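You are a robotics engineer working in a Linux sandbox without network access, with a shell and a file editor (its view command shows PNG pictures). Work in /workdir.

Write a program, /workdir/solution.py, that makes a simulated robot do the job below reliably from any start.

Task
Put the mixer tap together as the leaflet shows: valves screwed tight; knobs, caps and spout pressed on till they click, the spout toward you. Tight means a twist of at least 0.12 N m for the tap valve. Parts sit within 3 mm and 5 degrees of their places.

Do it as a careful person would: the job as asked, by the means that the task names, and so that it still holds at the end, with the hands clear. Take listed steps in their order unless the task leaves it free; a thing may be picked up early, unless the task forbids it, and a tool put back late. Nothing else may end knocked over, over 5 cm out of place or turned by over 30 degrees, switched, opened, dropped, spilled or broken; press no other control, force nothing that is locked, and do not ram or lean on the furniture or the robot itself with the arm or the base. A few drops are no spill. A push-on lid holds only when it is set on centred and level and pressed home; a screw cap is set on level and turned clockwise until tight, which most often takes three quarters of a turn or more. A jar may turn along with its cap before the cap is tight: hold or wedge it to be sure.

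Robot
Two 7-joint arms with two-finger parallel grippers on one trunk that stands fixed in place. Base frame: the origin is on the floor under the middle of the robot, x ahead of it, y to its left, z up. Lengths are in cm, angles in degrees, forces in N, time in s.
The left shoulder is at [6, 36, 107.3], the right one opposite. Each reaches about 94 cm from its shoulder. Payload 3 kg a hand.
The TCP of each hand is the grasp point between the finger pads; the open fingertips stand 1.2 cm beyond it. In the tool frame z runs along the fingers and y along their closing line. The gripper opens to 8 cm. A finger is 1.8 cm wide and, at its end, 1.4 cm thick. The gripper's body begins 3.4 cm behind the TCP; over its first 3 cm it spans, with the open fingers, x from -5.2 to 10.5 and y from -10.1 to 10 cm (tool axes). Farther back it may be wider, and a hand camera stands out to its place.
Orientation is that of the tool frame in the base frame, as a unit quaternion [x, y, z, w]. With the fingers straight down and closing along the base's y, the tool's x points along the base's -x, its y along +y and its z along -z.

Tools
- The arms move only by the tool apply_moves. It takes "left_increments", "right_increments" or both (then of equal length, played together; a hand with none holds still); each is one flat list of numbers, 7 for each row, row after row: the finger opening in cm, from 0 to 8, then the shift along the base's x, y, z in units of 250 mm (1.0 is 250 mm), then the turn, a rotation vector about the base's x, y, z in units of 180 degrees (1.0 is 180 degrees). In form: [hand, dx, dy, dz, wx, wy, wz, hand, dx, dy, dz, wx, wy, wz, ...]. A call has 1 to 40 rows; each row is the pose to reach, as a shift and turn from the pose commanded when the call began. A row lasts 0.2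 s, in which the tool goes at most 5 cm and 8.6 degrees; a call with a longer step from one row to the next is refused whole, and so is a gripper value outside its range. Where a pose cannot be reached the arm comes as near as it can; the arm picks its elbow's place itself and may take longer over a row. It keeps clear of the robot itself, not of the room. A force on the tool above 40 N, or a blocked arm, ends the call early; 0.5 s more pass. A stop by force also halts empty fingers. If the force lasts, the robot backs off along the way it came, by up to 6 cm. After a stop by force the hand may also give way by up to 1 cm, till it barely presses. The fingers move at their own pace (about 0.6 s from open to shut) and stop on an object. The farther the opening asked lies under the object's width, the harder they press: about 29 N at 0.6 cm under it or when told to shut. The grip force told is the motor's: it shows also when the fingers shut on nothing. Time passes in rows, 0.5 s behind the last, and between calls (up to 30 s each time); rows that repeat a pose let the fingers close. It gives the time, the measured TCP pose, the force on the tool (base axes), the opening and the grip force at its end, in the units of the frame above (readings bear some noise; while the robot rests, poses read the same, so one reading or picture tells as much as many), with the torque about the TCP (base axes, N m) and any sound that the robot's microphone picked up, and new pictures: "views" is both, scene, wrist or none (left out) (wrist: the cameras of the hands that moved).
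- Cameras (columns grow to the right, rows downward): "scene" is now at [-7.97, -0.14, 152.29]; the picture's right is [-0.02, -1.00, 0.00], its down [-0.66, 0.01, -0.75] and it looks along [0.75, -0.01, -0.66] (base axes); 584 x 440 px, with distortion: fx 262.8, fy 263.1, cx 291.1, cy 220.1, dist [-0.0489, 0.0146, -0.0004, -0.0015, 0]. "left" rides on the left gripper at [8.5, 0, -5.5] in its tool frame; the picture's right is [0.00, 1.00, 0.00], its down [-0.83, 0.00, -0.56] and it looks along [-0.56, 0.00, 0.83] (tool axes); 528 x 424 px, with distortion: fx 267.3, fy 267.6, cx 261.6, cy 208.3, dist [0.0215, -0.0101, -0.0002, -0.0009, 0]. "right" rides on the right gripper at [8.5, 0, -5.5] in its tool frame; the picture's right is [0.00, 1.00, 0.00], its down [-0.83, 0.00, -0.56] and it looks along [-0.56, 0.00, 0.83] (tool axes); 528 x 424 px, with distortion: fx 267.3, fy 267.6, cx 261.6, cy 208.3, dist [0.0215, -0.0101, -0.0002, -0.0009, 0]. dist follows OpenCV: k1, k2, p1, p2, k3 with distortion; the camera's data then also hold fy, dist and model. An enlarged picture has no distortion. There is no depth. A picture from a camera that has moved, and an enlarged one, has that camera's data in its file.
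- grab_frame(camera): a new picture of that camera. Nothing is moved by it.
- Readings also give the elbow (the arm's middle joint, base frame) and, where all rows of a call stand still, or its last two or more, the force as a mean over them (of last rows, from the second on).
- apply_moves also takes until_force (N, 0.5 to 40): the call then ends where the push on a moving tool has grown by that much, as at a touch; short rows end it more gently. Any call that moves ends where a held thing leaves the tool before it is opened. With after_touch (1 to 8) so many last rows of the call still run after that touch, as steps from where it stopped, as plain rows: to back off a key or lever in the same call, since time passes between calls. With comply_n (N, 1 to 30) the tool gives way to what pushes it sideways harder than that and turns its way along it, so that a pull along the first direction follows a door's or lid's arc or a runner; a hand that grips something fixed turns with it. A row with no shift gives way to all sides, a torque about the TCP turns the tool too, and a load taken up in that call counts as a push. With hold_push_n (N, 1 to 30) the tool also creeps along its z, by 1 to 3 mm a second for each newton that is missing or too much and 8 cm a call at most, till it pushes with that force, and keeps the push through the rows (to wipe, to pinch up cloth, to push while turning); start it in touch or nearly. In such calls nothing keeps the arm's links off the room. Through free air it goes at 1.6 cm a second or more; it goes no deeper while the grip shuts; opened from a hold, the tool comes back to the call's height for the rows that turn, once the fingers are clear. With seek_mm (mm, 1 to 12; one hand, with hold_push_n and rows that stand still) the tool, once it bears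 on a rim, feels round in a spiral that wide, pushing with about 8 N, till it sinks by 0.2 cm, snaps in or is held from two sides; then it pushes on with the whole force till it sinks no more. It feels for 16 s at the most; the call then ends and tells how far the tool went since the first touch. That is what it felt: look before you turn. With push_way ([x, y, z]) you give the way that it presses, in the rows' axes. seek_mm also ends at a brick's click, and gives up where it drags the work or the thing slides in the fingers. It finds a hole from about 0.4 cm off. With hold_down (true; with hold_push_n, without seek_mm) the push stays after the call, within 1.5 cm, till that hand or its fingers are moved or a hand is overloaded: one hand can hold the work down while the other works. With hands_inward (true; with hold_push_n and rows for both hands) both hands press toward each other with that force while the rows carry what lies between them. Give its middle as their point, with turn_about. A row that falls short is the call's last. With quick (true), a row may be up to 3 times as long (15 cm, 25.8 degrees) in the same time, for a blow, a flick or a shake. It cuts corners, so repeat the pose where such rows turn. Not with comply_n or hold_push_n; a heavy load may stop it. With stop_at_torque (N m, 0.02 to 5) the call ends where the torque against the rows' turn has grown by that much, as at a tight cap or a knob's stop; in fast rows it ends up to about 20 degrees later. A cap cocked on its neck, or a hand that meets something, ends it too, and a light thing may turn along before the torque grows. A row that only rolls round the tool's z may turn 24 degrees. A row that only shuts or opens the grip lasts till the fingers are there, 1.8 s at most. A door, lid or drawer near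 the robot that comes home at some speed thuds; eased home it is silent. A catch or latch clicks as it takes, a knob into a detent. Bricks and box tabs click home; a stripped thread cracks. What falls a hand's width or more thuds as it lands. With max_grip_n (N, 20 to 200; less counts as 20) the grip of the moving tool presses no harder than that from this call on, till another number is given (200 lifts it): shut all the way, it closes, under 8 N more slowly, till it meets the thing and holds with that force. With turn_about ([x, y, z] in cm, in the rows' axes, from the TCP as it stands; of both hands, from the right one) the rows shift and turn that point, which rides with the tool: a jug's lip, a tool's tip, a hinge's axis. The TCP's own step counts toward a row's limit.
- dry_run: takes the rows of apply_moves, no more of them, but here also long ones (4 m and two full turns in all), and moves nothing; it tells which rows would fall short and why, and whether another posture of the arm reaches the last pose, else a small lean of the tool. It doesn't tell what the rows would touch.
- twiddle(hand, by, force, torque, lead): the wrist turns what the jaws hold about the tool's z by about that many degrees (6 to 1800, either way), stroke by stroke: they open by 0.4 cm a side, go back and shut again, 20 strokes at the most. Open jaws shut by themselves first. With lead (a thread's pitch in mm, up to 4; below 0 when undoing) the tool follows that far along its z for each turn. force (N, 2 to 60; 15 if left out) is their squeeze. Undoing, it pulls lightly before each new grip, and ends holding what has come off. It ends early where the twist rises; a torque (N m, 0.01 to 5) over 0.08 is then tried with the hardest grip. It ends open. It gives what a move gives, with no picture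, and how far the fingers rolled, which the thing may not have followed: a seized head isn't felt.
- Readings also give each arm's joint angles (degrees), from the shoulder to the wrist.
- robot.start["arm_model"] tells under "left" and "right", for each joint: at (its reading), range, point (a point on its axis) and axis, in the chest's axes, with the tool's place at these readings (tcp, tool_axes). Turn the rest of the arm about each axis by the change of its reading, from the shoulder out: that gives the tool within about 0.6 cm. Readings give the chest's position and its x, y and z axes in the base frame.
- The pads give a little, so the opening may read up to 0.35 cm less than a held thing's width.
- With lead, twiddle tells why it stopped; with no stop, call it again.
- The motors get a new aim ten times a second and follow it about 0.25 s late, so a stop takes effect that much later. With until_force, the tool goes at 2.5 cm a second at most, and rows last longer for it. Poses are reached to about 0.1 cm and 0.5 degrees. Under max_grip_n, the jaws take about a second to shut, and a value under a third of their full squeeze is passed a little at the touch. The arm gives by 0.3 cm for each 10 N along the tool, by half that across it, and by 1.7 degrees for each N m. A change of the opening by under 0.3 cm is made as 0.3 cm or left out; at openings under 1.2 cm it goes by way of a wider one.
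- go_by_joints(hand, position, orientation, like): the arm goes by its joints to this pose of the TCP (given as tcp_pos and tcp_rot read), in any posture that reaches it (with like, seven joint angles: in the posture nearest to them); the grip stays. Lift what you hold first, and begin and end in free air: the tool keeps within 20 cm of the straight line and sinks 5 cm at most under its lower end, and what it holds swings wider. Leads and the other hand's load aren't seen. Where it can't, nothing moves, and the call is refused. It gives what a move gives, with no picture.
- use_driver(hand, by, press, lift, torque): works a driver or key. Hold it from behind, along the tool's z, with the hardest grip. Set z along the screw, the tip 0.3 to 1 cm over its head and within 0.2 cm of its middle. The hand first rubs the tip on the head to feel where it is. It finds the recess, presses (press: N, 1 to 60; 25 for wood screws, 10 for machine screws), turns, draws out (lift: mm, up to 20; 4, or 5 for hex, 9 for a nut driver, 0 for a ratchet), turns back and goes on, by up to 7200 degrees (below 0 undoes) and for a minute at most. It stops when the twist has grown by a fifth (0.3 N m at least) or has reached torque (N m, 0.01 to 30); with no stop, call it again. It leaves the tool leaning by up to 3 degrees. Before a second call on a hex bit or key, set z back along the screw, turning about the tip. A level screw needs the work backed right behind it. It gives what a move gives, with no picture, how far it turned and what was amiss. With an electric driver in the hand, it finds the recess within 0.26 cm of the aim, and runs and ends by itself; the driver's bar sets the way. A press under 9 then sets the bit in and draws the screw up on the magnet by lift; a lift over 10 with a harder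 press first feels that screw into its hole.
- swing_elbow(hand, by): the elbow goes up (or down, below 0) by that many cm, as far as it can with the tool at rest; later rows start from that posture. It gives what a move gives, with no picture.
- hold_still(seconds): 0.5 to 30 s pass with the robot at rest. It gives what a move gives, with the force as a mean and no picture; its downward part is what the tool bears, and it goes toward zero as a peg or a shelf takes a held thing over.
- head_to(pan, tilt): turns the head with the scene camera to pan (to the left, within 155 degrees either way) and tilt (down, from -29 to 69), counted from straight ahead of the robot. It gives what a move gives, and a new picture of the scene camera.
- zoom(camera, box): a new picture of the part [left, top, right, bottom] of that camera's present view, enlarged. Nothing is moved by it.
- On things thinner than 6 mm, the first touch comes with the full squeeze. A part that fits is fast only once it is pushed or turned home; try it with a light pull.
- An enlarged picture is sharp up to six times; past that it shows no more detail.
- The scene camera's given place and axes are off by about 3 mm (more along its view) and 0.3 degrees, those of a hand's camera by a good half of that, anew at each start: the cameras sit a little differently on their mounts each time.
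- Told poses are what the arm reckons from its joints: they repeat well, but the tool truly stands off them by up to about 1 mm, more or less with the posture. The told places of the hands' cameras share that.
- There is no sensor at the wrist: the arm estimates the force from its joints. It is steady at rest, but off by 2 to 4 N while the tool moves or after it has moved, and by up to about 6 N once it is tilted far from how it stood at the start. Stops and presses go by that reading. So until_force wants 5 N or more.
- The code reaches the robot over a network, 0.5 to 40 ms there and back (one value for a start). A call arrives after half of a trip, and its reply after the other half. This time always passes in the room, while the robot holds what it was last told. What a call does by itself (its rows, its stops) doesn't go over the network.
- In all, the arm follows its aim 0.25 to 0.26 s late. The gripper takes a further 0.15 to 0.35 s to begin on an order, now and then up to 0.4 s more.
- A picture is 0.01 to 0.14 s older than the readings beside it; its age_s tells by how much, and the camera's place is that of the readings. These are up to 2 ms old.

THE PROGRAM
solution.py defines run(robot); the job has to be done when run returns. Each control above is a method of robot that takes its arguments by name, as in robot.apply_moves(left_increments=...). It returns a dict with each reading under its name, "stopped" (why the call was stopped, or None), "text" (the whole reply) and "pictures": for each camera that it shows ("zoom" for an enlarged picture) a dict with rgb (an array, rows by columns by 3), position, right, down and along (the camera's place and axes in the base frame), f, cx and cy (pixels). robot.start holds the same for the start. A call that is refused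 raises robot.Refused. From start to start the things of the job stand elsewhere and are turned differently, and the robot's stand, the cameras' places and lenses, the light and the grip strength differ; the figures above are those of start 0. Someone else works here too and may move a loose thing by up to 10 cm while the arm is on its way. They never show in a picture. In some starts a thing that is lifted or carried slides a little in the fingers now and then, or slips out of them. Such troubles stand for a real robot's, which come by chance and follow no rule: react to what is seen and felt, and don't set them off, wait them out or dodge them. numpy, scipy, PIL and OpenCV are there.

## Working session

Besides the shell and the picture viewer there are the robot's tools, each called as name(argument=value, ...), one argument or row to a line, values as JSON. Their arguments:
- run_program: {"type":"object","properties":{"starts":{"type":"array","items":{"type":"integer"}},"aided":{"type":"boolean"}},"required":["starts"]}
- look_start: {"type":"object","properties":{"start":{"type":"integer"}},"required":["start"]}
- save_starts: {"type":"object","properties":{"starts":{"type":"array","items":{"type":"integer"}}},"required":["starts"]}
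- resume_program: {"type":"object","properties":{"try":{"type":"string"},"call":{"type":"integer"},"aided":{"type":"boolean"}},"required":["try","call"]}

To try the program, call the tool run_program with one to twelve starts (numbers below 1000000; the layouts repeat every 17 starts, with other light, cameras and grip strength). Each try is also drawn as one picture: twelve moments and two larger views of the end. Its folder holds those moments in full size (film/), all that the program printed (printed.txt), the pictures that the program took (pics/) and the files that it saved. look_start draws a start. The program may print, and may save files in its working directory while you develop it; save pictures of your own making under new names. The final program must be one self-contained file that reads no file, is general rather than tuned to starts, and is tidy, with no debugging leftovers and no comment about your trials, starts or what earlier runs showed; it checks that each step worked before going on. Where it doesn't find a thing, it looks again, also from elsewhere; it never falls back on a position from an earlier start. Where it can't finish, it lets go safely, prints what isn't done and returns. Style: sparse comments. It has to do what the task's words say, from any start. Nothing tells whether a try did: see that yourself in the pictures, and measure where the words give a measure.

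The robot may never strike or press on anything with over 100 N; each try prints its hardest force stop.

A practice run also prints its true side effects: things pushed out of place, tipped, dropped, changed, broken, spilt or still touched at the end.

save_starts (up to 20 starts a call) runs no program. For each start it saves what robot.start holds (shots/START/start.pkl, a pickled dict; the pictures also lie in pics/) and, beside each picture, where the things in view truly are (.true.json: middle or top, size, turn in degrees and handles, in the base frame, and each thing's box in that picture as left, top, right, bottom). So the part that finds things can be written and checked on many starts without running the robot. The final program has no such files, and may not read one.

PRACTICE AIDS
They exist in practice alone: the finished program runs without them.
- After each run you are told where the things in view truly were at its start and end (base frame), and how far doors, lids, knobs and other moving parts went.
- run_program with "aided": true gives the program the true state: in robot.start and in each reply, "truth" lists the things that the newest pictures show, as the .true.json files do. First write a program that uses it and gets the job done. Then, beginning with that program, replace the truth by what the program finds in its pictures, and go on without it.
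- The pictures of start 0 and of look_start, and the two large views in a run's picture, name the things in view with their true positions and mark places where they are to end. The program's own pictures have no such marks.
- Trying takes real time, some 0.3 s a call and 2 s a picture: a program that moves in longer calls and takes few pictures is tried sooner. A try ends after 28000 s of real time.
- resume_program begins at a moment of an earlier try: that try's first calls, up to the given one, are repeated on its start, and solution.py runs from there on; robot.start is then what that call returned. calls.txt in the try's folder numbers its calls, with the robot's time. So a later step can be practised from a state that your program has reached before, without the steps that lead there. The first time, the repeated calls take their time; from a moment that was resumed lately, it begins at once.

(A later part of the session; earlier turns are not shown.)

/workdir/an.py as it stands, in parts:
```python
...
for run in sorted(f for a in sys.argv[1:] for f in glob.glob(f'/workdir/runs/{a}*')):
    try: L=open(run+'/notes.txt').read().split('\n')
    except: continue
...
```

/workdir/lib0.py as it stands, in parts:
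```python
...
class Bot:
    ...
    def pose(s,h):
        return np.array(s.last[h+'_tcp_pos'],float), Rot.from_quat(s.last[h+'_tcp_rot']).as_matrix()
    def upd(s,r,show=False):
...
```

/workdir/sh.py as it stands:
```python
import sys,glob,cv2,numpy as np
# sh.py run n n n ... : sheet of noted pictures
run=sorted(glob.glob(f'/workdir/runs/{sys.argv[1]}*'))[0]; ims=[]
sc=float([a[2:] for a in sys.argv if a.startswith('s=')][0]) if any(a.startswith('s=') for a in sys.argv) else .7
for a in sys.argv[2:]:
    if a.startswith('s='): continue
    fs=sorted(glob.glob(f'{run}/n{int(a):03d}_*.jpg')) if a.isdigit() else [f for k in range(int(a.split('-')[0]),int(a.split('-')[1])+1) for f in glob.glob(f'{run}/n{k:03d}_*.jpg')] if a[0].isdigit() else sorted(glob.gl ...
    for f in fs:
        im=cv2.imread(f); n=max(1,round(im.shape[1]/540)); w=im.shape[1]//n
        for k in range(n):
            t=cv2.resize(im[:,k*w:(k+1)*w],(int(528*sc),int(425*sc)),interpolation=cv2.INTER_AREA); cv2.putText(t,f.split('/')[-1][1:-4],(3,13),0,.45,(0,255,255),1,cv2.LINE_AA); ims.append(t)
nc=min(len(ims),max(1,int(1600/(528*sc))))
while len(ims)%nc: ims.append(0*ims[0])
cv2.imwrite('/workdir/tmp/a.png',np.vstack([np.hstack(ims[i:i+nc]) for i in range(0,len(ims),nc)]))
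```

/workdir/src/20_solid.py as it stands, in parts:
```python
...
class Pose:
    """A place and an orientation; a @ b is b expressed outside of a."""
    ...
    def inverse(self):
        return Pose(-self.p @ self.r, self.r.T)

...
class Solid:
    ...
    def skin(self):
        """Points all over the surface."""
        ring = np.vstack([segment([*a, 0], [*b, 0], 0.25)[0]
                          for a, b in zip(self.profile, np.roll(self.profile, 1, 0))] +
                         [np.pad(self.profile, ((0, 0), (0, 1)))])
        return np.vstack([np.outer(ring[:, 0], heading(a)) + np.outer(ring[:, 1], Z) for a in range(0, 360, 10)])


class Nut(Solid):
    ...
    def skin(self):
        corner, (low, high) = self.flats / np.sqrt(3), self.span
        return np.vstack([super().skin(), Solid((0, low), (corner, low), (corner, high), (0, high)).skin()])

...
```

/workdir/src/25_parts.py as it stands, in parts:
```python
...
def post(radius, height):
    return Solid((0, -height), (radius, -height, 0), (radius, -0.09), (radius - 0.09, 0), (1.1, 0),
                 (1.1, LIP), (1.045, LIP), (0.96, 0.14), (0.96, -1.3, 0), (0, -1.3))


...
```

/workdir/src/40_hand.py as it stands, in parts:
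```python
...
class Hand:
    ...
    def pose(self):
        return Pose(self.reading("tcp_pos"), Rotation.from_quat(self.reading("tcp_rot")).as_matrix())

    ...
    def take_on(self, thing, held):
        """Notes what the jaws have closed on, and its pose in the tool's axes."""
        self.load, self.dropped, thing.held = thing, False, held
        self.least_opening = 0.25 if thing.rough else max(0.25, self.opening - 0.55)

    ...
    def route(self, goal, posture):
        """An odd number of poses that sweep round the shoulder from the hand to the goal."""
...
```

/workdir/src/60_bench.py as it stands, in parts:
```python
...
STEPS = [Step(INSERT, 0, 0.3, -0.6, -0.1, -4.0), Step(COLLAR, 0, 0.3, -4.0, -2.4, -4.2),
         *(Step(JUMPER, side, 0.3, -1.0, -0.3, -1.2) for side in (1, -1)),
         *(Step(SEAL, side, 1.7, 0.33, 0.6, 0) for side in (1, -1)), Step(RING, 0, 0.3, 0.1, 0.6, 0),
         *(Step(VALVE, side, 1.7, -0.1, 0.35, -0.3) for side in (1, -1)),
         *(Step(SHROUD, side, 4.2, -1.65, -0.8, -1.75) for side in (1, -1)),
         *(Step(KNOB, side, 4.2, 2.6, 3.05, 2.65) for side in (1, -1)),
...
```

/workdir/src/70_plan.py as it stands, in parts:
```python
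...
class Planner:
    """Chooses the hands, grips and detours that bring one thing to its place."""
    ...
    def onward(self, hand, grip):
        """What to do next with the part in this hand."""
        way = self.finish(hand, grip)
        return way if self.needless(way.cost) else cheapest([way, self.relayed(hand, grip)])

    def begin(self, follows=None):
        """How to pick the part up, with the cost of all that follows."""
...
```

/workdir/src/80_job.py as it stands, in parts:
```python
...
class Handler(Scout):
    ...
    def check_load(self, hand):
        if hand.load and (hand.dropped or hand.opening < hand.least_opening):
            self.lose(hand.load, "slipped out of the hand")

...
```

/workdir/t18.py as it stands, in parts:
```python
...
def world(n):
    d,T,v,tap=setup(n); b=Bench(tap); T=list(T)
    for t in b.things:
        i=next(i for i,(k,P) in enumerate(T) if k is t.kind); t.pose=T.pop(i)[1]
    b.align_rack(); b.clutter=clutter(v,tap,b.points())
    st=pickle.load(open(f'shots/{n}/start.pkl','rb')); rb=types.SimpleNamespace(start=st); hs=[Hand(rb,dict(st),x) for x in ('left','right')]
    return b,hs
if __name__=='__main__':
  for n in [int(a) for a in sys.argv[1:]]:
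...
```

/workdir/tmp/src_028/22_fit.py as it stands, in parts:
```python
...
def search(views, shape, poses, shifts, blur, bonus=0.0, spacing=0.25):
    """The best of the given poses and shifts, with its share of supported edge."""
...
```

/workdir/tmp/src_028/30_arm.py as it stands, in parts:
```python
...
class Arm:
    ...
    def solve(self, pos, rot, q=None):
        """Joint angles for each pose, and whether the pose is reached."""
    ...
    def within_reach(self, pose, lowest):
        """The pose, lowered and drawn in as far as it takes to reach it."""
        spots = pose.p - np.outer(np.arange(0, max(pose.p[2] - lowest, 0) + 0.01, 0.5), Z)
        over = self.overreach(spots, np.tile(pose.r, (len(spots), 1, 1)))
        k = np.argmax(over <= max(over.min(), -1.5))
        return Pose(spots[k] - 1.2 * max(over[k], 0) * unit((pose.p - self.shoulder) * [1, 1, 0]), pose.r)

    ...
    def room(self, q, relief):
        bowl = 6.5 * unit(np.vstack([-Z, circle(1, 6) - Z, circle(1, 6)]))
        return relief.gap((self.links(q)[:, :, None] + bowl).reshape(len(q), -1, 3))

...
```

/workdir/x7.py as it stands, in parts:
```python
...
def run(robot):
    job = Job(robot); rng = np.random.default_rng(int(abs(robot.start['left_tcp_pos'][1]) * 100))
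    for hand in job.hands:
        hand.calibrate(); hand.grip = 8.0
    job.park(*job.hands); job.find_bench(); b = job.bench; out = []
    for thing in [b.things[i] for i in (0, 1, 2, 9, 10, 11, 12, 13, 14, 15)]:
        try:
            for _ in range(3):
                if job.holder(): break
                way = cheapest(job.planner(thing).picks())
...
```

View /workdir/tmp/a.png

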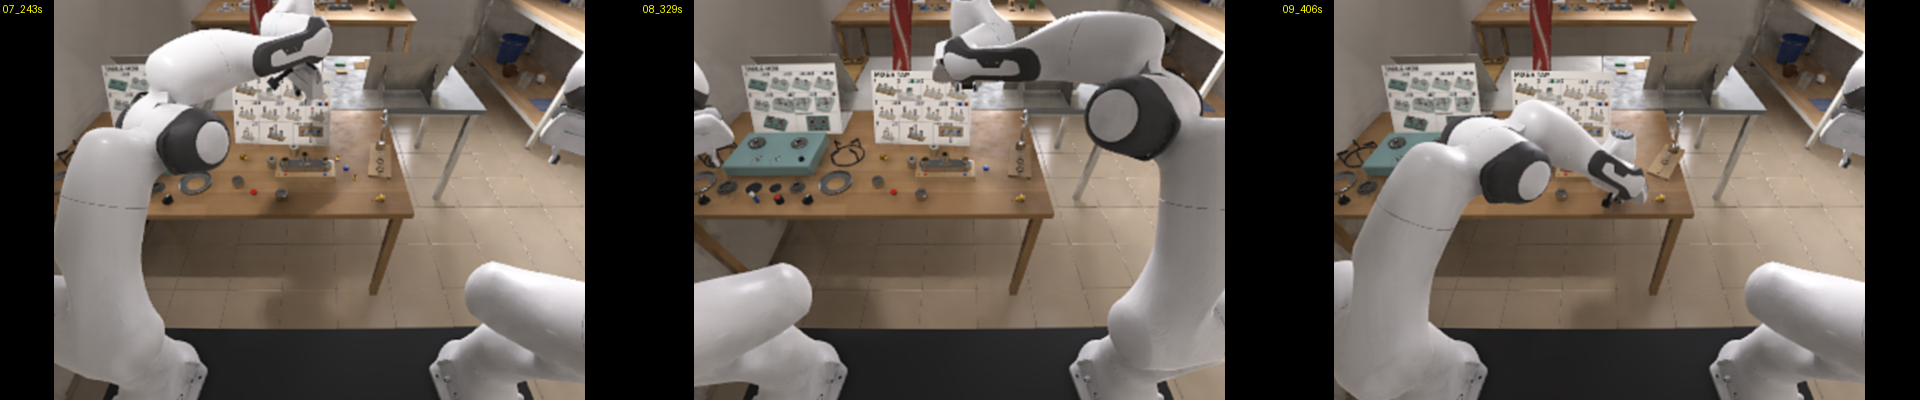

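```bash
cd /workdir && cat > nt.py <<'EOF'
import sys,glob,re
# nt.py RUN a-b ... : compact notes
run=sorted(glob.glob(f'/workdir/runs/{sys.argv[1]}*'))[0]
R=[tuple(map(int,a.split('-'))) if '-' in a else (int(a),)*2 for a in sys.argv[2:]]
for l in open(run+'/notes.txt').read().split('\n'):
    w=l.split()
    if len(w)<2 or not w[0].isdigit() or not any(a<=int(w[0])<=b for a,b in R) or w[1] in('flown',): continue
    l=re.sub(r'\s+',' ',l).replace('[ ','[').replace(' ]',']')
    l=re.sub(r"'stops so far: \d+, the hardest at \d+ N',? ?",'',l)
    l=re.sub(r'the force on the tool changed by as much as was asked.*?got','UNTIL',l); l=re.sub(r'\(the readings are from.*?measured one','',l); l=re.sub(r'; the commanded pose is now the measured one','',l)
    l=re.sub(r'(\.\d\d)\d+',r'\1',l); l=re.sub(r'mb=\d+ | real=\d+ cpu=\d+','',l)
    print(l[:210])
EOF
python an.py 031_start23 | cut -c1-200 | grep -v " in \[" ; python nt.py 031_start7 276-290
```

```text
031_start23 99999999995, False) q=[0, 3] mb=556 t=1321 real=1833 cpu=517
  67 TROUBLE the jaws didn't close on the washer jumper
  69 sight washer jumper 0.007 [63.619 -4.053 73.937] [1.063 0.693 -0.] [-0. 0. 1.] TRUE d[-1.22 -8.55 0.01] tilt 0
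  70 TROUBLE the washer jumper is no longer where it was
  71 hunt [60.995 -5.966 73.952] ['washer jumper']
  75 fallen washer jumper 0.512 [62.251 -12.677 75.412] 0.0 TRUE d[0.15 0.08 -0.01] tilt 0
  96 after washer jumper 0.398 0.93 [-0.086 -0.021 -1.438] [0.003 0.004 1.] TRUE d[0.26 0.06 0.24] tilt 0
  127 sight valve seal 0.041 [76.704 -25.032 76.147] [1.034 -0.231 -0.004] [0. -0. 1.] TRUE d[-1.3 2.63 0.05] tilt 0
  128 TROUBLE the valve seal is no longer where it was
  129 hunt [74.967 -25.985 73.952] ['valve seal', 'spout ring', 'swan-neck spout']
  131 fallen valve seal 0.43 [75.515 -22.374 76.463] 0.0 TRUE d[-0.11 -0.03 -0.06] tilt 0
  136 fallen spout ring 0.353 [80.453 -21.312 76.614] 0.37 TRUE d[-0.05 0.01 -0.21] tilt 0
  141 fallen swan-neck spout 0.417 [89.318 -19.014 82.857] 1.169 TRUE d[-0.07 0.02 0.14] tilt 2
  173 event right apply_moves stopped in row 22 (right hand): the held thing left the tool; the commanded pose is now the measured one ['heard: thud', 'stopped in row 22 (right hand): the held thing l
  174 travel ['heard: thud', 'stopped in row 22 (right hand): the held thing left the tool; the commanded pose is now the measured one'] [0.015 -0.08 -3.072] [-0.3 46.1 18. 89.5 46.2 73.6 -130.4]
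  175 TROUBLE the tap valve slipped out of the hand
  176 hunt [64.997 -3.972 73.952] ['tap valve']
  178 fallen tap valve 0.408 [71.871 -12.084 75.194] 107.668 TRUE d[-0.07 -0.02 -0.09] tilt 108
  182 plan tap valve 31.698 ('right', 99.53410497233473, True) q=[0, 6] mb=556 t=699 real=1196 cpu=414
  257 mark 0.119 [-0.033 -0.062 -0.]
  322 sight swan-neck spout 0.439 [84.831 -19.312 75.163] [0.142 0.079 0.011] [0.021 0.001 1.] TRUE d[-0.12 -0.71 0.23] tilt 1
  326 travel [] [0.033 0.411 1.327] [27.2 47.1 5.9 62.7 -6.6 54. 3.3]
  327 event right apply_moves stopped in row 13 (right hand): the force on the tool passed its limit at 42 N (the readings are from after the stop); the commanded pose is now the measured one ['stops 
  328 TROUBLE the right hand didn't get there
  332 held swan-neck spout 1.77 [4.032 0. 11.974] 0.19 [4.255 0.004 11.974] [-0.264 0.003 -0.965] 0.188 [3.195 0.01 11.869] [-0.079 -0.001 -0.997] TRUE d[0.09 -1.13 1.9] tilt 6 x [-0.83 -0.483 -0.278]
  333 mark -0.002 [-0.267 -0.226 -0.]
  336 held swan-neck spout 1.77 [4.255 0.004 11.974] 0.201 [4.263 0.006 11.974] [-0.263 0.003 -0.965] 0.171 [3.287 0.013 11.616] [-0.089 -0.003 -0.996] TRUE d[0.21 -1.04 1.98] tilt 7 x [-0.839 -0.476 
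  337 mark 0.039 [0.117 -0.219 -0.]
  340 held swan-neck spout 1.77 [4.263 0.006 11.974] 0.204 [4.259 0.006 11.974] [-0.264 0.002 -0.965] 0.173 [3.091 0.018 12.027] [-0.052 -0.004 -0.999] TRUE d[0.17 -1.06 1.89] tilt 7 x [-0.84 -0.477 -
  341 mark 0.027 [0.173 -0.287 0.]
  344 held swan-neck spout 1.77 [4.259 0.006 11.974] 0.191 [4.254 0.003 11.973] [-0.263 0.002 -0.965] 0.214 [3.363 0.005 11.647] [-0.121 -0.001 -0.993] TRUE d[0.14 -1.08 1.92] tilt 7 x [-0.836 -0.483 
  345 mark 0.029 [0.283 -0.149 -0.]
  348 TROUBLE the swan-neck spout doesn't go on
  350 held swan-neck spout 1.77 [4.254 0. 11.973] 0.198 [4.252 0.003 11.973] [-0.262 0.002 -0.965] 0.187 [3.241 0.009 11.623] [-0.072 -0.005 -0.997] TRUE d[0.15 -1.1 1.95] tilt 7 x [-0.839 -0.476 -0.2
  351 mark 0.036 [0.21 -0.191 0.]
  354 held swan-neck spout 1.77 [4.252 0.003 11.973] 0.205 [4.245 -0.004 11.972] [-0.261 0.002 -0.965] 0.18 [3.306 -0.006 11.424] [-0.079 -0.004 -0.997] TRUE d[0.15 -1.02 1.88] tilt 7 x [-0.84 -0.477 
  355 mark 0.039 [-0.007 -0.137 -0.]
  358 held swan-neck spout 1.77 [4.245 -0.004 11.972] 0.208 [4.236 -0.008 11.972] [-0.26 0.002 -0.966] 0.18 [3.297 0.003 11.406] [-0.077 -0.005 -0.997] TRUE d[0.13 -1.02 1.94] tilt 8 x [-0.839 -0.479 
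  359 mark 0.026 [-0.053 -0.281 0.]
  362 held swan-neck spout 1.77 [4.236 -0.008 11.972] 0.204 [4.233 -0.017 11.971] [-0.259 0.003 -0.966] 0.18 [3.214 -0.007 11.646] [-0.065 -0.004 -0.998] TRUE d[0.19 -1.05 1.93] tilt 8 x [-0.839 -0.48
  363 mark 0.028 [-0.006 -0.237 -0.]
  366 TROUBLE the swan-neck spout doesn't go on
  368 held swan-neck spout 1.77 [4.233 0. 11.971] 0.216 [4.226 -0.012 11.971] [-0.258 0.001 -0.966] 0.181 [3.313 -0.004 11.424] [-0.086 -0.005 -0.996] TRUE d[0.14 -1.03 1.89] tilt 8 x [-0.841 -0.477 -
  369 mark 0.041 [0.04 -0.273 -0.]
  372 held swan-neck spout 1.77 [4.226 -0.012 11.971] 0.213 [4.223 -0.018 11.97] [-0.257 0.002 -0.966] 0.184 [3.328 -0.021 11.303] [-0.079 -0.004 -0.997] TRUE d[0.17 -0.99 1.93] tilt 8 x [-0.837 -0.48
  373 mark 0.018 [-0.132 -0.19 0.]
  376 held swan-neck spout 1.77 [4.223 -0.018 11.97] 0.217 [4.219 -0.017 11.97] [-0.257 0.001 -0.967] 0.181 [3.306 -0.014 11.363] [-0.078 -0.005 -0.997] TRUE d[0.17 -1. 1.88] tilt 7 x [-0.84 -0.479 -0
  377 mark 0.026 [-0.085 -0.282 -0.]
  380 held swan-neck spout 1.77 [4.219 -0.017 11.97] 0.213 [4.211 -0.027 11.97] [-0.256 0.002 -0.967] 0.181 [3.396 -0.028 11.446] [-0.121 -0.001 -0.993] TRUE d[0.19 -1.04 1.9] tilt 7 x [-0.835 -0.484 
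  381 mark 0.019 [0.049 -0.239 -0.]
  384 TROUBLE the swan-neck spout doesn't go on
  386 held swan-neck spout 1.77 [4.211 -0. 11.97] 0.216 [4.157 -0.009 11.97] [-0.244 -0.001 -0.97] 0.197 [3.181 -0.005 11.694] [-0.064 -0.006 -0.998] TRUE d[0.14 -0.94 1.84] tilt 8 x [-0.841 -0.479 -0
  387 mark 0.033 [-0.018 -0.22 -0.]
  390 held swan-neck spout 1.77 [4.157 -0.009 11.97] 0.229 [4.159 -0.019 11.97] [-0.243 -0. -0.97] 0.197 [3.203 -0.017 11.666] [-0.072 -0.005 -0.997] TRUE d[0.26 -0.97 1.85] tilt 8 x [-0.838 -0.488 -0
  391 mark 0.005 [-0.191 -0.292 -0.]
  394 held swan-neck spout 1.77 [4.159 -0.019 11.97] 0.219 [4.11 -0.021 11.971] [-0.234 -0. -0.972] 0.209 [3.804 -0.026 11.937] [-0.147 -0.003 -0.989] TRUE d[0.2 -0.96 1.77] tilt 9 x [-0.84 -0.487 -0.
  395 mark 0.002 [-0.276 -0.254 -0.]
  398 held swan-neck spout 1.77 [4.11 -0.021 11.971] 0.22 [4.08 -0.021 11.971] [-0.225 -0. -0.974] 0.22 [3.921 -0.03 12.064] [-0.187 -0.001 -0.982] TRUE d[0.29 -0.9 1.7] tilt 9 x [-0.842 -0.486 -0.235
  399 mark 0.005 [-0.207 -0.196 -0.]
  402 TROUBLE the swan-neck spout doesn't go on
  404 held swan-neck spout 1.77 [4.08 0. 11.971] 0.208 [4.041 -0.012 11.972] [-0.216 -0.002 -0.976] 0.18 [3.557 -0.011 11.975] [-0.138 -0.004 -0.99] TRUE d[0.29 -0.81 1.67] tilt 9 x [-0.845 -0.484 -0.
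  405 mark 0.015 [-0.277 -0.302 -0.]
  408 held swan-neck spout 1.77 [4.041 -0.012 11.972] 0.212 [3.982 -0.009 11.973] [-0.202 -0.003 -0.979] 0.204 [3.164 -0.013 11.732] [-0.066 -0.006 -0.998] TRUE d[0.36 -0.79 1.68] tilt 10 x [-0.845 -0
  409 mark 0.038 [0.115 0.259 0.]
  412 held swan-neck spout 1.77 [3.982 -0.009 11.973] 0.202 [3.987 -0.011 11.973] [-0.2 -0.003 -0.98] 0.203 [3.176 -0.014 11.716] [-0.07 -0.005 -0.998] TRUE d[0.43 -0.81 1.64] tilt 11 x [-0.849 -0.487
  413 mark 0.041 [0.298 -0.207 -0.]
  416 held swan-neck spout 1.77 [3.987 -0.011 11.973] 0.217 [3.982 -0.017 11.972] [-0.198 -0.003 -0.98] 0.196 [3.17 -0.019 11.669] [-0.062 -0.005 -0.998] TRUE d[0.43 -0.75 1.57] tilt 11 x [-0.846 -0.4
  417 mark 0.047 [0.175 0.322 -0.]
  420 TROUBLE the swan-neck spout doesn't go on
276 in [] [0.05 -0.00 5.51] 5.25 [-2.1 -0.7 5.7] TRUE d[-0.03 0. -0.03] tilt 1
277 held blue index cap 2.46 [0.00 0.00 1.87] 0.45 [-0.00 0.00 1.88] [-0.01 -0.00 -1.] 0.51 [-0.11 0.00 1.95] [0.00 -0.00 -1.] TRUE d[-0.01 -0.02 0.06] tilt 1 x [-0.86 -0.49 -0.01]
278 mark 0.59 [-0.00 -0.01 0.01]
279 in ["stopped in row 4 (right hand): UNTIL"] [-0.00 0.00 5.41] 5.25 [-2.1 -0.1 2.2] TRUE d[-0.04 -0. 0.07] tilt 1
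280 event right apply_moves stopped in row 5 (right hand): UNTIL ['heard: snap', "stopped in row 5 (right hand): UNTIL"] [76.01 -2.5 89.39] 0.0
281 after blue index cap 0.66 0.94 [0.04 0.03 5.06] [-0.00 -0.00 1.] TRUE d[-0.08 -0.04 0.12] tilt 0
282 seated True True True
283 plan swan-neck spout 2.03 ('right', 7.99, False) q=[0, 1] t=1023
284 sight swan-neck spout 0.56 [80.11 -24.84 75.26] [0.14 -0.05 0.] [0.03 -0.00 1.] TRUE d[-0.07 0.09 0.17] tilt 2
285 down [0.07 0.00 -0.04] 3.0 [-0.6 0.2 2.6]
286 grip 1.78 1.95 33.1
287 onward fit 0.55
288 TROUBLE no free way for the right hand
289 onward fit 0.55
290 TROUBLE no free way for the right hand
```

```bash
cd /workdir && python nt.py 031_start23 320-333; python sh.py 031_start23 322 332 333 s=.7; cat > tmp/p1.py <<'EOF'
import sys; sys.path.insert(0,'/workdir')
from t18 import *
def put(h,pose):
    q=h.arm.solve(pose.p[None],pose.r[None])[0][0]
    h.readings[h.name+'_tcp_pos']=pose.p; h.readings[h.name+'_tcp_rot']=Rotation.from_matrix(pose.r).as_quat(); h.readings[h.name+'_joint angles']=q
if __name__=='__main__':
  for n in map(int,sys.argv[1:]):
    b,hs=world(n)
    for s in STEPS[:-1]:
        t=next(t for t in b.things if t.kind is s.kind and t.loose); t.step=s; t.pose=b.goal(s,s.home)
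    s=STEPS[-1]; t=b.things[-1]; p=Planner(b,hs,s,t); w=p.begin(); h=w.hand
    put(h,w.tool+4.6*Z); h.readings[h.name+'_opening']=1.78; h.grip=0; h.take_on(t,w.grip.pose.inverse())
    p=Planner(b,hs,s,t); o=p.onward(h,w.grip); planned=o.tool@t.held
    goal=o.tool+(b.post(0).p[2]+s.clear+2.2-planned.p[2])*Z
    relief=b.relief(); relief.heights=np.maximum(relief.heights,relief.table+4)
    print(n,h.name,o.action,w.grip.tilt,h.pose.p,goal.p)
    posture=h.arm.solve(goal.p[None],goal.r[None])[0]; sweep=h.route(goal,posture[0])
    levels=min(goal.p[2],h.pose.p[2])+np.array([0,2,4,6,8,11,14,19,25])
    for sw in sweep[::2]:
        poses=[h.arm.within_reach(Pose([*sw.p[:2],l],sw.r),sw.p[2]) for l in levels]
        pos,rot=np.array([p.p for p in poses]),np.array([p.r for p in poses])
        print(sw.p.round(1),pos[-1].round(1),relief.room(pos,rot,h.skin()).round(1))
EOF
python tmp/p1.py 7 | tail -24
```

```text
320 seated True True True
321 plan swan-neck spout 10.08 ('right', 15.99, False) q=[0, 3] t=1321
322 sight swan-neck spout 0.43 [84.83 -19.31 75.16] [0.14 0.07 0.01] [0.02 0.00 1.] TRUE d[-0.12 -0.71 0.23] tilt 1
323 down [-0.03 0.05 -0.06] 3.0 [0.6 2. 2.]
324 grip 1.77 1.95 29.8
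325 onward set down 8.70
326 travel [] [0.03 0.41 1.32] [27.2 47.1 5.9 62.7 -6.6 54. 3.3]
327 event right apply_moves stopped in row 13 (right hand): the force on the tool passed its limit at 42 N  ['stopped in row 13 (right hand): the force on the tool passed its limit at 42 N '] [83.19 -8.38 96.89
328 TROUBLE the right hand didn't get there
329 onward set down 8.69
330 fly right True 3.0 [17. 45. 4. 54. -2. 64. 0.] [30. 46. -0. 53. -0. 65. 0.]
332 held swan-neck spout 1.77 [4.03 0. 11.97] 0.19 [4.25 0.00 11.97] [-0.26 0.00 -0.96] 0.18 [3.19 0.01 11.86] [-0.07 -0.00 -0.99] TRUE d[0.09 -1.13 1.9] tilt 6 x [-0.83 -0.48 -0.27]
333 mark -0.00 [-0.26 -0.22 -0.]Traceback (most recent call last):
  File "/workdir/tmp/p1.py", line 2, in <module>
    from t18 import *
  File "/workdir/t18.py", line 1, in <module>
    from t16 import *
  File "/workdir/t16.py", line 1, in <module>
    from t12 import *
  File "/workdir/t12.py", line 1, in <module>
    from dev import *
  File "/workdir/dev.py", line 2, in <module>
    for _f in sorted(glob.glob('/workdir/src/*.py')): exec(compile(open(_f).read(),_f,'exec'))
                                                      ~~~~^^^^^^^^^^^^^^^^^^^^^^^^^^^^^^^^^^^^
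  File "/workdir/src/00_head.py", line 10, in <module>
    from scipy.spatial.transform import Rotation
    from ._kdtree import *
    from ._ckdtree import cKDTree, cKDTreeNode  # type: ignore[import-not-found]
    ^^^^^^^^^^^^^^^^^^^^^^^^^^^^^^^^^^^^^^^^^^
  File "scipy/spatial/_ckdtree.pyx", line 11, in init scipy.spatial._ckdtree
    from ._base import *
    from ._sputils import (asmatrix, check_reshape_kwargs, check_shape,
                           get_sum_dtype, isdense, isscalarlike, _todata,
                           matrix, validateaxis, getdtype, is_pydata_spmatrix)
    from scipy._lib._util import np_long, np_ulong
    from scipy._lib._array_api import (Array, array_namespace, is_lazy_array,
                                       is_numpy, is_marray, xp_result_device,
                                       xp_size, xp_result_type)
    from scipy._lib.array_api_compat import (
    ...<11 lines>...
    )
    from numpy import *  # noqa: F403  # pyright: ignore[reportWildcardImportFromLibrary]
    ^^^^^^^^^^^^^^^^^^^
  File "<frozen importlib._bootstrap>", line 1418, in _handle_fromlist
  File "<frozen importlib._bootstrap>", line 1420, in _handle_fromlist
    import numpy.f2py as f2py
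    from . import diagnose, f2py2e
    from . import (
    ...<8 lines>...
    )
    from .crackfortran import markoutercomma
    from pathlib import Path
    from ._local import *
    import ntpath
  File "<frozen importlib._bootstrap>", line 1360, in _find_and_load
  File "<frozen importlib._bootstrap>", line 1331, in _find_and_load_unlocked
  File "<frozen importlib._bootstrap>", line 935, in _load_unlocked
  File "<frozen importlib._bootstrap>", line 1176, in exec_module
  File "<frozen ntpath>", line 172, in <module>
  File "/workdir/nt.py", line 3, in <module>
    run=sorted(glob.glob(f'/workdir/runs/{sys.argv[1]}*'))[0]
        ~~~~~~~~~~~~~~~~~~~~~~~~~~~~~~~~~~~~~~~~~~~~~~~~~~^^^
IndexError: list index out of range
```

View /workdir/tmp/a.png

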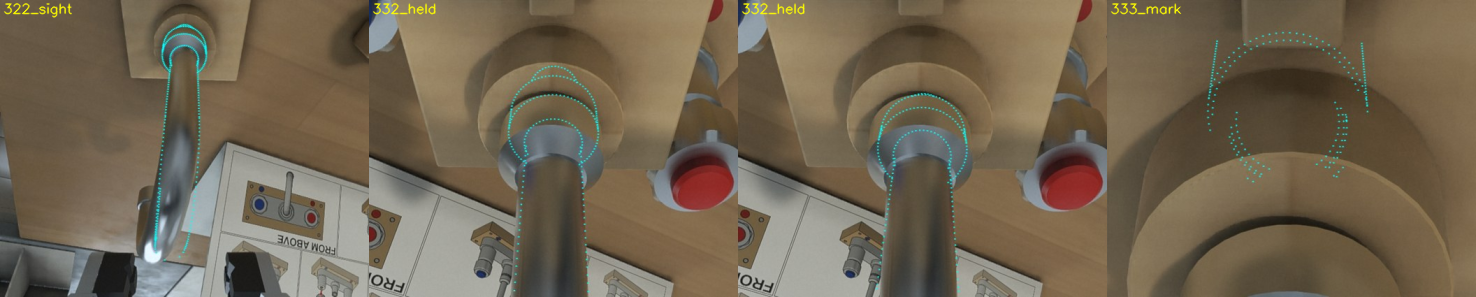

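```bash
cd /workdir && mv nt.py no.py && rm -rf __pycache__/nt.* && python tmp/p1.py 7 | tail -24; python no.py 031_start11 26-200 | grep -v "found\|mark\|onward\|fly \|seated" | cut -c1-170 | head -90
```

```text
[ 81.2 -20.5  93.4] [ 81.2 -20.5  93.4] [2. 3. 3. 3. 3. 3. 3. 3. 3.]
[ 81.2 -19.4  93.7] [ 81.2 -19.4  93.9] [2. 3. 3. 3. 3. 3. 3. 3. 3.]
[ 81.1 -18.3  93.9] [ 81.1 -18.3  93.9] [2. 3. 3. 3. 3. 3. 3. 3. 3.]
[ 81.  -17.2  94.2] [ 81.  -17.2  94.4] [2. 3. 3. 3. 3. 3. 3. 3. 3.]
[ 80.8 -16.1  94.4] [ 80.8 -16.1  94.4] [2. 3. 3. 3. 3. 3. 3. 3. 3.]
[ 80.7 -15.   94.7] [ 80.7 -15.   94.9] [2. 3. 3. 3. 3. 3. 3. 3. 3.]
[ 80.5 -13.8  94.9] [ 80.5 -13.8  94.9] [2. 3. 3. 3. 3. 3. 3. 3. 3.]
[ 80.4 -12.7  95.2] [ 80.4 -12.7  95.4] [2. 3. 3. 3. 3. 3. 3. 3. 3.]
[ 80.2 -11.6  95.4] [ 80.2 -11.6  95.4] [2. 3. 3. 3. 3. 3. 3. 3. 3.]
[ 80.  -10.5  95.6] [ 80.  -10.5  95.9] [2. 3. 3. 3. 3. 3. 3. 3. 3.]
[79.8 -9.4 95.9] [79.8 -9.4 95.9] [2. 3. 3. 3. 3. 3. 3. 3. 3.]
[79.5 -8.2 96.1] [79.5 -8.2 96.4] [1.5 2.  2.  2.  2.  2.  2.  2.  2. ]
[79.3 -7.1 96.4] [79.3 -7.1 96.4] [1. 1. 1. 1. 1. 1. 1. 1. 1.]
[79.  -6.  96.6] [79.  -6.  96.9] [0.1 0.1 0.1 0.2 0.2 0.2 0.2 0.2 0.2]
[78.7 -4.9 96.9] [78.7 -4.9 96.9] [-0.8 -0.6 -0.4 -0.3 -0.3 -0.3 -0.3 -0.3 -0.3]
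[78.4 -3.8 97.1] [78.4 -3.8 97.4] [-1.4 -1.1 -0.8 -0.6 -0.6 -0.6 -0.6 -0.6 -0.6]
[78.  -2.7 97.4] [78.  -2.7 97.4] [-1.8 -1.5 -1.  -0.7 -0.7 -0.7 -0.7 -0.7 -0.7]
[77.7 -1.6 97.6] [77.7 -1.6 97.9] [-1.3 -1.  -0.7 -0.4 -0.4 -0.4 -0.4 -0.4 -0.4]
[77.3 -0.5 97.9] [77.3 -0.5 97.9] [-0.7 -0.5 -0.2  0.   0.   0.   0.   0.   0. ]
[77.   0.6 98.1] [77.   0.6 98.4] [0.  0.  0.1 0.8 0.8 0.8 0.8 0.8 0.8]
[76.6  1.7 98.3] [76.6  1.7 98.4] [-0.1  0.1  0.5  1.   1.   1.   1.   1.   1. ]
[76.2  2.8 98.6] [76.2  2.8 98.9] [-0.9 -0.5 -0.2  1.5  2.   2.   2.   2.   2. ]
[75.7  3.9 98.8] [75.7  3.9 98.9] [-1.6 -0.9 -0.3  1.5  2.   2.   2.   2.   2. ]
[75.3  5.  99.1] [75.3  5.  99.4] [-1.6 -0.7 -0.   1.5  3.   3.   3.   3.   3. ]
28 hunt [79.00 5.99 74.36] ['valve shroud', 'blue index cap']
31 survey []
32 later valve shroud inf inf
33 wedged left 8.41 [336.62 -11.45 -3.82 -0.18 -0.41 1.] 5.07
34 wedged right 54.02 [207.17 27.95 -12. -0.68 -1. 1.] 5.69
35 aside valve shroud 21.44
40 sight valve shroud 0.63 [82.87 5.37 74.20] [-0.00 0.03 -0.13] [0. 0. 1.] TRUE d[0.12 0.03 -0.2] tilt 0
41 neighbour blue index cap 0.63 [-0.10 0.15 -0.01] TRUE d[0.23 -0.26 -0.3] tilt 0
42 down [-0.00 -0.00 -0.10] 0.5 [1.3 1.2 0.6]
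43 event left apply_moves stopped in row 1 (left hand): the force on the tool passed its limit at 40 N  ['stopped in row 1 (left hand): the force on the tool passed its l
44 grip 0.0 3.97 26.7
45 TROUBLE the jaws didn't close on the valve shroud
46 wedged left 10.35 [337.67 -11.42 -6.40 -0.43 -0.71 1.] 5.23
47 wedged right 123.25 [208.17 28.19 -11.75 -0.39 -0.11 0.99] 5.66
48 aside valve shroud 23.09
49 sight valve shroud 0.13 [81.75 4.27 74.20] [-1.12 -1.09 0.00] [0. 0. 1.] TRUE d[1.14 -0.48 -0.21] tilt 0
50 TROUBLE the valve shroud is no longer where it was
51 hunt [85.00 5.99 74.36] ['valve shroud']
52 maybe valve shroud 0.59 [82.82 3.78 76.45] [0. 0. 1.]
55 fallen valve shroud 0.62 [82.85 3.79 76.26] 0.0 TRUE d[0.05 0.01 -0.17] tilt 0
57 later blue index cap inf inf
58 wedged left 123.51 [165.81 27.16 6.44 -0.26 -0.95 0.83] 7.45
59 wedged right 41.60 [208.16 28.67 -9.10 1. 0.79 0.94] 6.64
60 aside blue index cap 54.34
65 sight blue index cap 0.39 [85.40 -1.40 74.33] [0.33 -0.25 -0.00] [0. -0. 1.] TRUE d[-0.11 0. -0.29] tilt 0
66 neighbour valve shroud 0.58 [0.07 -0.09 -0.03] TRUE d[-0.03 0.11 -0.14] tilt 0
67 replan -0.12 0.12
68 wedged left 127.45 [162.09 30.21 1.53 0.01 -1. 0.65] 7.93
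69 wedged right 38.45 [174.35 20.89 -8.82 -0.07 0.89 0.98] 7.06
70 aside blue index cap 51.82
71 sight blue index cap 0.37 [85.41 -1.48 74.33] [0.01 -0.08 -0.00] [0. -0. 1.] TRUE d[-0.12 0.09 -0.29] tilt 0
72 down [0.02 -0.02 -0.07] 0.12 [0.2 -1.1 -0.8]
73 grip 0.0 2.6 28.3
74 TROUBLE the jaws didn't close on the blue index cap
75 wedged left 126.38 [170.42 28.64 8.82 -0.40 -0.99 1.] 7.55
76 wedged right 37.73 [187.33 24.90 -9.38 0.33 0.78 0.78] 6.54
77 aside blue index cap 51.19
78 sight blue index cap 0.41 [85.46 -2.54 74.33] [0.04 -1.05 0.00] [0. -0. 1.] TRUE d[-0.06 0.04 -0.29] tilt 0
79 replan 0.0 0.12
80 wedged left 140.94 [166.07 31.67 7.91 -0.01 -1. 0.92] 7.58
81 wedged right 21.68 [186.85 26.08 -6.8 1. 1. 0.54] 7.68
82 aside blue index cap 35.24
83 sight blue index cap 0.42 [85.44 -2.56 74.34] [-0.01 -0.01 0.00] [0. -0. 1.] TRUE d[-0.05 0.06 -0.29] tilt 0
84 down [0.05 -0.02 -0.03] 0.37 [-0.5 -1.4 -0.7]
85 grip 0.0 2.6 28.2
86 TROUBLE the jaws didn't close on the blue index cap
87 wedged left 142.37 [161.46 33.54 3.15 -0.06 -1. 1.] 7.85
88 wedged right 21.60 [189.73 26.06 -3.39 0.00 0.72 0.65] 6.60
89 aside blue index cap 35.15
90 sight blue index cap 0.09 [85.31 -3.65 74.33] [-0.13 -1.09 -0.00] [0. -0. 1.] TRUE d[0.38 -0.44 -0.29] tilt 0
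91 TROUBLE the blue index cap is no longer where it was
92 hunt [86.99 -2.01 74.36] ['blue index cap']
93 maybe blue index cap 0.72 [85.61 -4.04 75.11] [-0. -0. -1.]
96 fallen blue index cap 0.53 [85.59 -4.06 75.19] 180.0 TRUE d[0.1 -0.03 -0.39] tilt 0
98 plan flow insert 0.39 ('left', 0.0, False) q=[0, 15] t=343
103 sight flow insert 0.46 [68.19 -10.50 74.34] [-0.01 0.01 -0.02] [0. -0. 1.] TRUE d[0.2 0.1 -0.34] tilt 0
104 down [-0.03 0.02 -0.04] 2.0 [0.6 1.5 0.]
105 grip 1.57 1.76 37.8
107 held flow insert 1.57 [-0.02 0. 1.96] 0.20 [0.07 -0.00 1.96] [0.01 -0.00 -1.] 0.67 [-0.22 -0.02 2.28] [0.00 0.00 -1.] TRUE d[0.23 0.17 -0.31] tilt 0 x [-0.86 -0.49 -0
108 slid [0.18 0.08 -0.31]
110 in [] [0.18 0.14 -0.63] -0.6 [2.4 2.3 0.4] TRUE d[-0.07 -0.02 -0.03] tilt 0
111 green 1.0 False TRUE d[0.22 0.23 -0.36] tilt 0
113 plan spout collar 10.10 ('left', 0.0, False) q=[-2, 0] t=394
114 sight spout collar 0.38 [61.50 -7.53 74.20] [0.14 -0.01 -0.16] [0. 0. 1.] TRUE d[0.1 0.03 -0.25] tilt 0
115 down [0.00 0.04 0.03] 3.0 [1.1 0.9 -0.6]
116 grip 4.45 4.6 37.8
118 held spout collar 4.45 [0.03 0. 1.42] 0.38 [0.07 0.00 1.46] [-0.01 0. -1.] 0.59 [-0.07 0.00 1.56] [0.00 0.00 -1.] TRUE d[0.06 0.15 -0.18] tilt 0 x [-0.50 -0.86 -0.00]
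119 slid [0.05 0.09 -0.13]
121 in ["stopped in row 8 (left hand): UNTIL"] [0.08 0.14 -1.31] -4.0 [2. 3.5 -0.4] TRUE d[0.03 0.02 -0.09] tilt 13
122 in ["stopped in row 3 (left hand): UNTIL"] [0.08 0.15 -1.34] -4.0 [2.6 2.4 -1.6] TRUE d[0.03 0.01 -0.06] tilt 13
123 held spout collar 4.45 [-0.07 0.00 1.56] 0.15 [0.08 0.01 1.56] [0.02 0.00 -1.] 0.54 [-0.23 -0.00 1.54] [0.22 0.01 -0.97] TRUE d[0.08 0.19 -0.01] tilt 13 x [-0.50 -0.8
124 slid [0.09 0.13 0.01]
125 TROUBLE the spout collar has turned in the hand
127 held spout collar 4.45 [-0.23 0. 1.54] 0.57 [-0.23 -0.01 1.54] [0.22 0.01 -0.97] 0.57 [-0.22 -0.01 1.54] [0.22 0.02 -0.97] TRUE d[0.04 -0.03 -0.04] tilt 1 x [-0.49 -0
129 in [] [0.09 0.05 -3.97] -4.0 [2.1 3.2 -1.9] TRUE d[-0.05 0.01 -0.04] tilt 1
130 after spout collar 0.42 0.63 [0.13 0.11 -4.41] [0.00 -0.00 1.] TRUE d[0.01 0.05 -0.2] tilt 0
132 plan washer jumper 0.84 ('left', 0.0, False) q=[0, 0] t=434
133 sight washer jumper 0.00 [62.57 15.83 74.36] [-0.05 0.10 -0.] [-0. -0. 1.] TRUE d[-2.67 3.86 -0.41] tilt 0
134 TROUBLE the washer jumper is no longer where it was
135 hunt [63.02 16.01 74.36] ['washer jumper']
136 maybe washer jumper 0.37 [58.24 21.86 75.80] [0. -0. 1.]
139 fallen washer jumper 0.53 [58.18 22. 75.58] 0.47 TRUE d[0.01 0. -0.18] tilt 0
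141 plan washer jumper 0.42 ('left', 0.0, False) q=[6, 0] t=474
142 sight washer jumper 0.70 [58.19 22.00 74.10] [0.00 0.01 -0.02] [-0.00 0.00 1.] TRUE d[0.01 -0.02 -0.16] tilt 0
143 down [0.00 0.01 -0.09] 3.0 [0.1 0.3 -0.2]
144 grip 0.51 0.6 38.1
146 held washer jumper 0.51 [0.01 0. 2.70] 0.65 [0.00 -0.00 2.70] [0.00 0.00 -1.] 0.72 [-0.06 -0.00 2.77] [0.00 -0.00 -1.] TRUE d[-0. -0.01 -0.11] tilt 1 x [-0.96 0.26 -0
148 in [] [0.06 -0.03 -0.95] -1.0 [2.5 -1.3 1.6] TRUE d[0.02 -0.02 -0.06] tilt 0
149 after washer jumper 0.48 0.88 [0.09 -0.08 -1.37] [-0.00 0.00 1.] TRUE d[0.11 0.03 -0.24] tilt 0
151 plan washer jumper 1.05 ('left', 5.99, False) q=[0, 0] t=512
```

```bash
cd /workdir && for r in runs/02[78]* runs/030* runs/031*; do echo -n "$r "; grep -h "^[0-9]* tap " $r/notes.txt | sed -E 's/ +/ /g; s/array//g' | cut -c1-200; done; grep -h " mount " runs/031_start11/notes.txt; python sh.py 031_start11 tap s=.7
```

```text
runs/027_start0 3 tap 0.418 [76.244 5.528 73.602] [76.024 4.953 74.006] -0.023 [([76.031, 4.925, 74.073]), ([76.012, 4.97 , 73.943])]
runs/027_start1 3 tap 0.438 [64.849 20.574 73.415] [64.332 20.494 74.107] -45.203 [([64.346, 20.481, 74.108]), ([64.325, 20.504, 74.094])]
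runs/027_start6 3 tap 0.418 [76.089 4.747 73.574] [76.06 4.914 73.979] -0.024 [([76.066, 4.95 , 73.985]), ([76.048, 4.886, 74.021])]
runs/027_start8 3 tap 0.44 [76.313 -4.819 74.055] [76.003 -4.928 74.123] -0.067 [([76.029, -4.945, 74.093]), ([75.961, -4.93 , 74.155])]
runs/028_start17 4 tap 0.376 [76.505 5.167 74.501] [76.006 4.969 74.191] 0.072 [([75.977, 5.004, 74.22 ]), ([76.028, 4.931, 74.069])]
runs/028_start19 4 tap 0.447 [75.85 10.753 74.495] [76.022 9.978 74.051] -0.055 [([76.014, 9.977, 74.035]), ([76.041, 9.974, 74.115])]
runs/028_start20 5 tap 0.405 [65.636 -6.347 73.586] [65.015 -6.015 74.052] -90.049 [([65.024, -6.023, 74.077]), ([65.019, -5.978, 73.994])]
runs/028_start21 4 tap 0.434 [75.985 4.99 73.328] [75.977 4.996 73.967] 0.026 [([75.983, 4.962, 73.952]), ([75.972, 5.007, 73.997])]
runs/028_start22 4 tap 0.439 [76.857 4.743 72.827] [76.021 4.984 74.056] 0.045 [([76.021, 4.989, 74.05 ]), ([76.019, 4.967, 74.084])]
runs/028_start23 4 tap 0.424 [76.249 5.138 73.933] [76.004 4.935 74.013] -0.049 [([75.954, 4.94 , 74.052]), ([76.043, 4.941, 74.048])]
runs/030_start0 13 tap 0.441 [76.32 5.525 73.552] [75.999 4.935 74.104] -0.136 [([75.995, 4.902, 74.119]), ([76.015, 4.999, 74.013])]
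runs/030_start1 11 tap 0.441 [64.828 20.571 73.437] [64.359 20.474 74.085] -45.181 [([64.377, 20.46 , 74.074]), ([64.341, 20.489, 74.08 ])]
runs/030_start3 11 tap 0.42 [64.849 -6.258 74.84 ] [65.016 -5.984 74.118] -89.999 [([65.022, -5.984, 74.116]), ([65.007, -5.985, 74.14 ])]
runs/030_start8 11 tap 0.432 [76.383 -4.822 73.975] [76.008 -4.929 74.092] -0.146 [([76.047, -4.938, 74.12 ]), ([75.965, -4.948, 74.137])]
runs/031_start11 13 tap 0.338 [76.24 5.459 74.961] [76.007 5.001 74.363] -0.071 [([76.007, 4.961, 74.145]), ([75.993, 4.98 , 74.183])]
runs/031_start21 11 tap 0.415 [75.948 4.999 73.357] [75.977 4.981 73.953] -0.129 [([75.974, 4.928, 73.966]), ([75.993, 5.028, 73.985])]
runs/031_start22 11 tap 0.44 [76.824 4.744 72.893] [76.014 4.967 74.043] -0.013 [([76.017, 4.964, 74.025]), ([76.014, 4.964, 74.067])]
runs/031_start23 13 tap 0.44 [76.294 5.142 73.888] [76.01 5.013 73.952] -0.079 [([75.981, 5.019, 73.994]), ([76.034, 4.999, 73.97 ])]
runs/031_start7 13 tap 0.452 [76.351 4.395 73.091] [76.006 4.977 74.068] -0.034 [([76.016, 4.988, 74.08 ]), ([75.99 , 4.963, 74.054])]
runs/031_start9 11 tap 0.448 [75.776 -4.855 73.432] [75.992 -4.985 74.001] 0.133 [([76.015, -4.998, 74.01 ]), ([75.964, -4.961, 74.044])]
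1 mount left [ 0.01  -0.053  0.017 -0.037 -0.    -0.065]
2 mount right [-0.125 -0.059 -0.019 -0.061 -0.     0.068]
```

View /workdir/tmp/a.png

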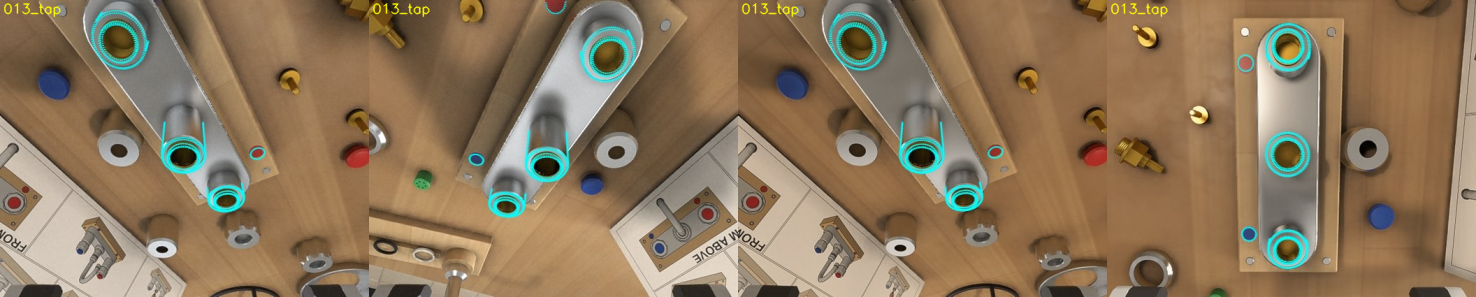

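```bash
cd /workdir && cat x4.py
grep -h -B3 -A1 " in \[" runs/028*/notes.txt runs/031*/notes.txt | python -c "
import sys,re
k=None; D={}
for l in sys.stdin:
    w=l.split()
    if len(w)>3 and w[1]=='held': k=' '.join(w[2:4])
    if len(w)>3 and w[1]=='in':
        m=re.search(r'\] \[ *(-?[\d.]+) +(-?[\d.]+) +(-?[\d.]+) *\] (-?[\d.]+) ',l)
        if m: D.setdefault(k,[]).append(f'{float(m[3]):.2f}'+('s' if 'stopped' in l else ''))
for k,v in D.items():
    if 'neck' not in k and 'insert' not in k: print(k,' '.join(sorted(v,key=lambda s:float(s.rstrip('s')))))
"; grep -n "zoom" runs/031_start23/calls.txt | awk '$2>1300' | head -3;  awk '$2>1315 && $2<1345' runs/031_start23/calls.txt
```

```text
import pickle
def brief(r):
    return [l[:60] for l in r['text'].split('\n') if not any(l.startswith(k) for k in ('left_','right_','chest','head','time_s','truth','left joints','right joints'))]
def shim(robot,n):
    s=pickle.load(open(f'/workdir/shots/{n}/start.pkl','rb')); robot.start['pictures']=s['pictures']
def run(robot):
    shim(robot,1); rd=dict(robot.start); h=Hand(robot,rd,'left'); h.grip=0
    def about(P,c,rot,dz=0): return Pose(c+rot@(P.p-c)+dz*Z,rot@P.r)
    K=np.array([64.39,20.45,83.81]); P=h.pose; a0=0
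    for a1 in (0,20,30,40,50):
        if a1: h.play([about(P,K,turn(Z,a)) for a in list(range(a0+5,a1+1,5))+[a1]])
        a0=a1
        r=h.call('apply_moves',left_increments=[0,0,0,0,0,0,0]*16,hold_push_n=24,push_way=[0,0,-1],comply_n=4); print(a1,brief(r),h.pose.p-P.p,h.reading('wrist_force'))
        if 'snap' in r['text']: break
        h.call('apply_moves',left_increments=[0,0,0,.8/25,0,0,0]*2); h.line(about(P,K,turn(Z,a1)))
    P=h.pose
    r=h.play([about(P,K,turn(Z,a)) for a in (3,6,9,12,15,15)],stop_at_torque=.5); print(brief(r),twist(P.r,h.pose.r),h.reading('torque'))
    h.jaws(3.1); h.line(h.pose+5*Z)
spout collar -4.06 -4.04 -4.02 -4.00 -4.00 -4.00 -3.99 -3.97 -3.97 -3.95 -3.93 -3.93 -1.35s -1.32s
washer jumper -1.08 -1.08 -1.07 -1.07 -1.05 -1.05 -1.04 -1.03 -1.03 -1.03 -1.03 -1.02 -1.02 -1.02 -1.01 -0.99 -0.99 -0.98 -0.98 -0.96 -0.96 -0.96 -0.94 0.05s
valve seal 0.29 0.29 0.30 0.31 0.31 0.31 0.33 0.34 0.34 0.36 0.36 0.36 0.36 0.37 0.38 0.39 0.39s 0.42 0.44 0.45 0.64 0.65s 0.65 0.66s 0.66 0.81s 0.85s 0.85s 0.98s 0.99s 1.57s
spout ring 0.08 0.09 0.10 0.10 0.12 0.15 0.15 0.16 0.30
tap valve -0.05s -0.02 -0.01s 0.01 0.02 0.04 0.06s 0.07 0.09 0.09s 0.12s 0.13s 0.13s 0.15s 0.15s 0.18 0.20 0.27s 0.27
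valve shroud -1.73 -1.71 -1.70 -1.69 -1.67 -1.65 -1.65 -1.64 -1.64 -1.62 -1.61 -1.60 -1.59 -1.57 -1.57
tap knob 2.67s 2.67 2.69s 2.70 2.70 2.71 2.71 2.71 2.71 2.71 2.71s 2.73 2.75 2.76 3.87s 3.88s
red index 5.18 5.21 5.26 5.36 5.40 5.41s 5.44s
blue index 5.19 5.25 5.26 5.26 5.39s 5.42s 5.43s 5.51 5.51s 5.51 5.52s
485:485 1305.5 s zoom
486:486 1305.9 s zoom
497:497 1320.9 s zoom
493 1315.1 s apply_moves
494 1316.6 s apply_moves
495 1319.5 s apply_moves
496 1320.9 s apply_moves
497 1320.9 s zoom
498 1338.8 s apply_moves
499 1338.8 s zoom
500 1340.2 s apply_moves
501 1342.5 s apply_moves
502 1344.1 s apply_moves
```

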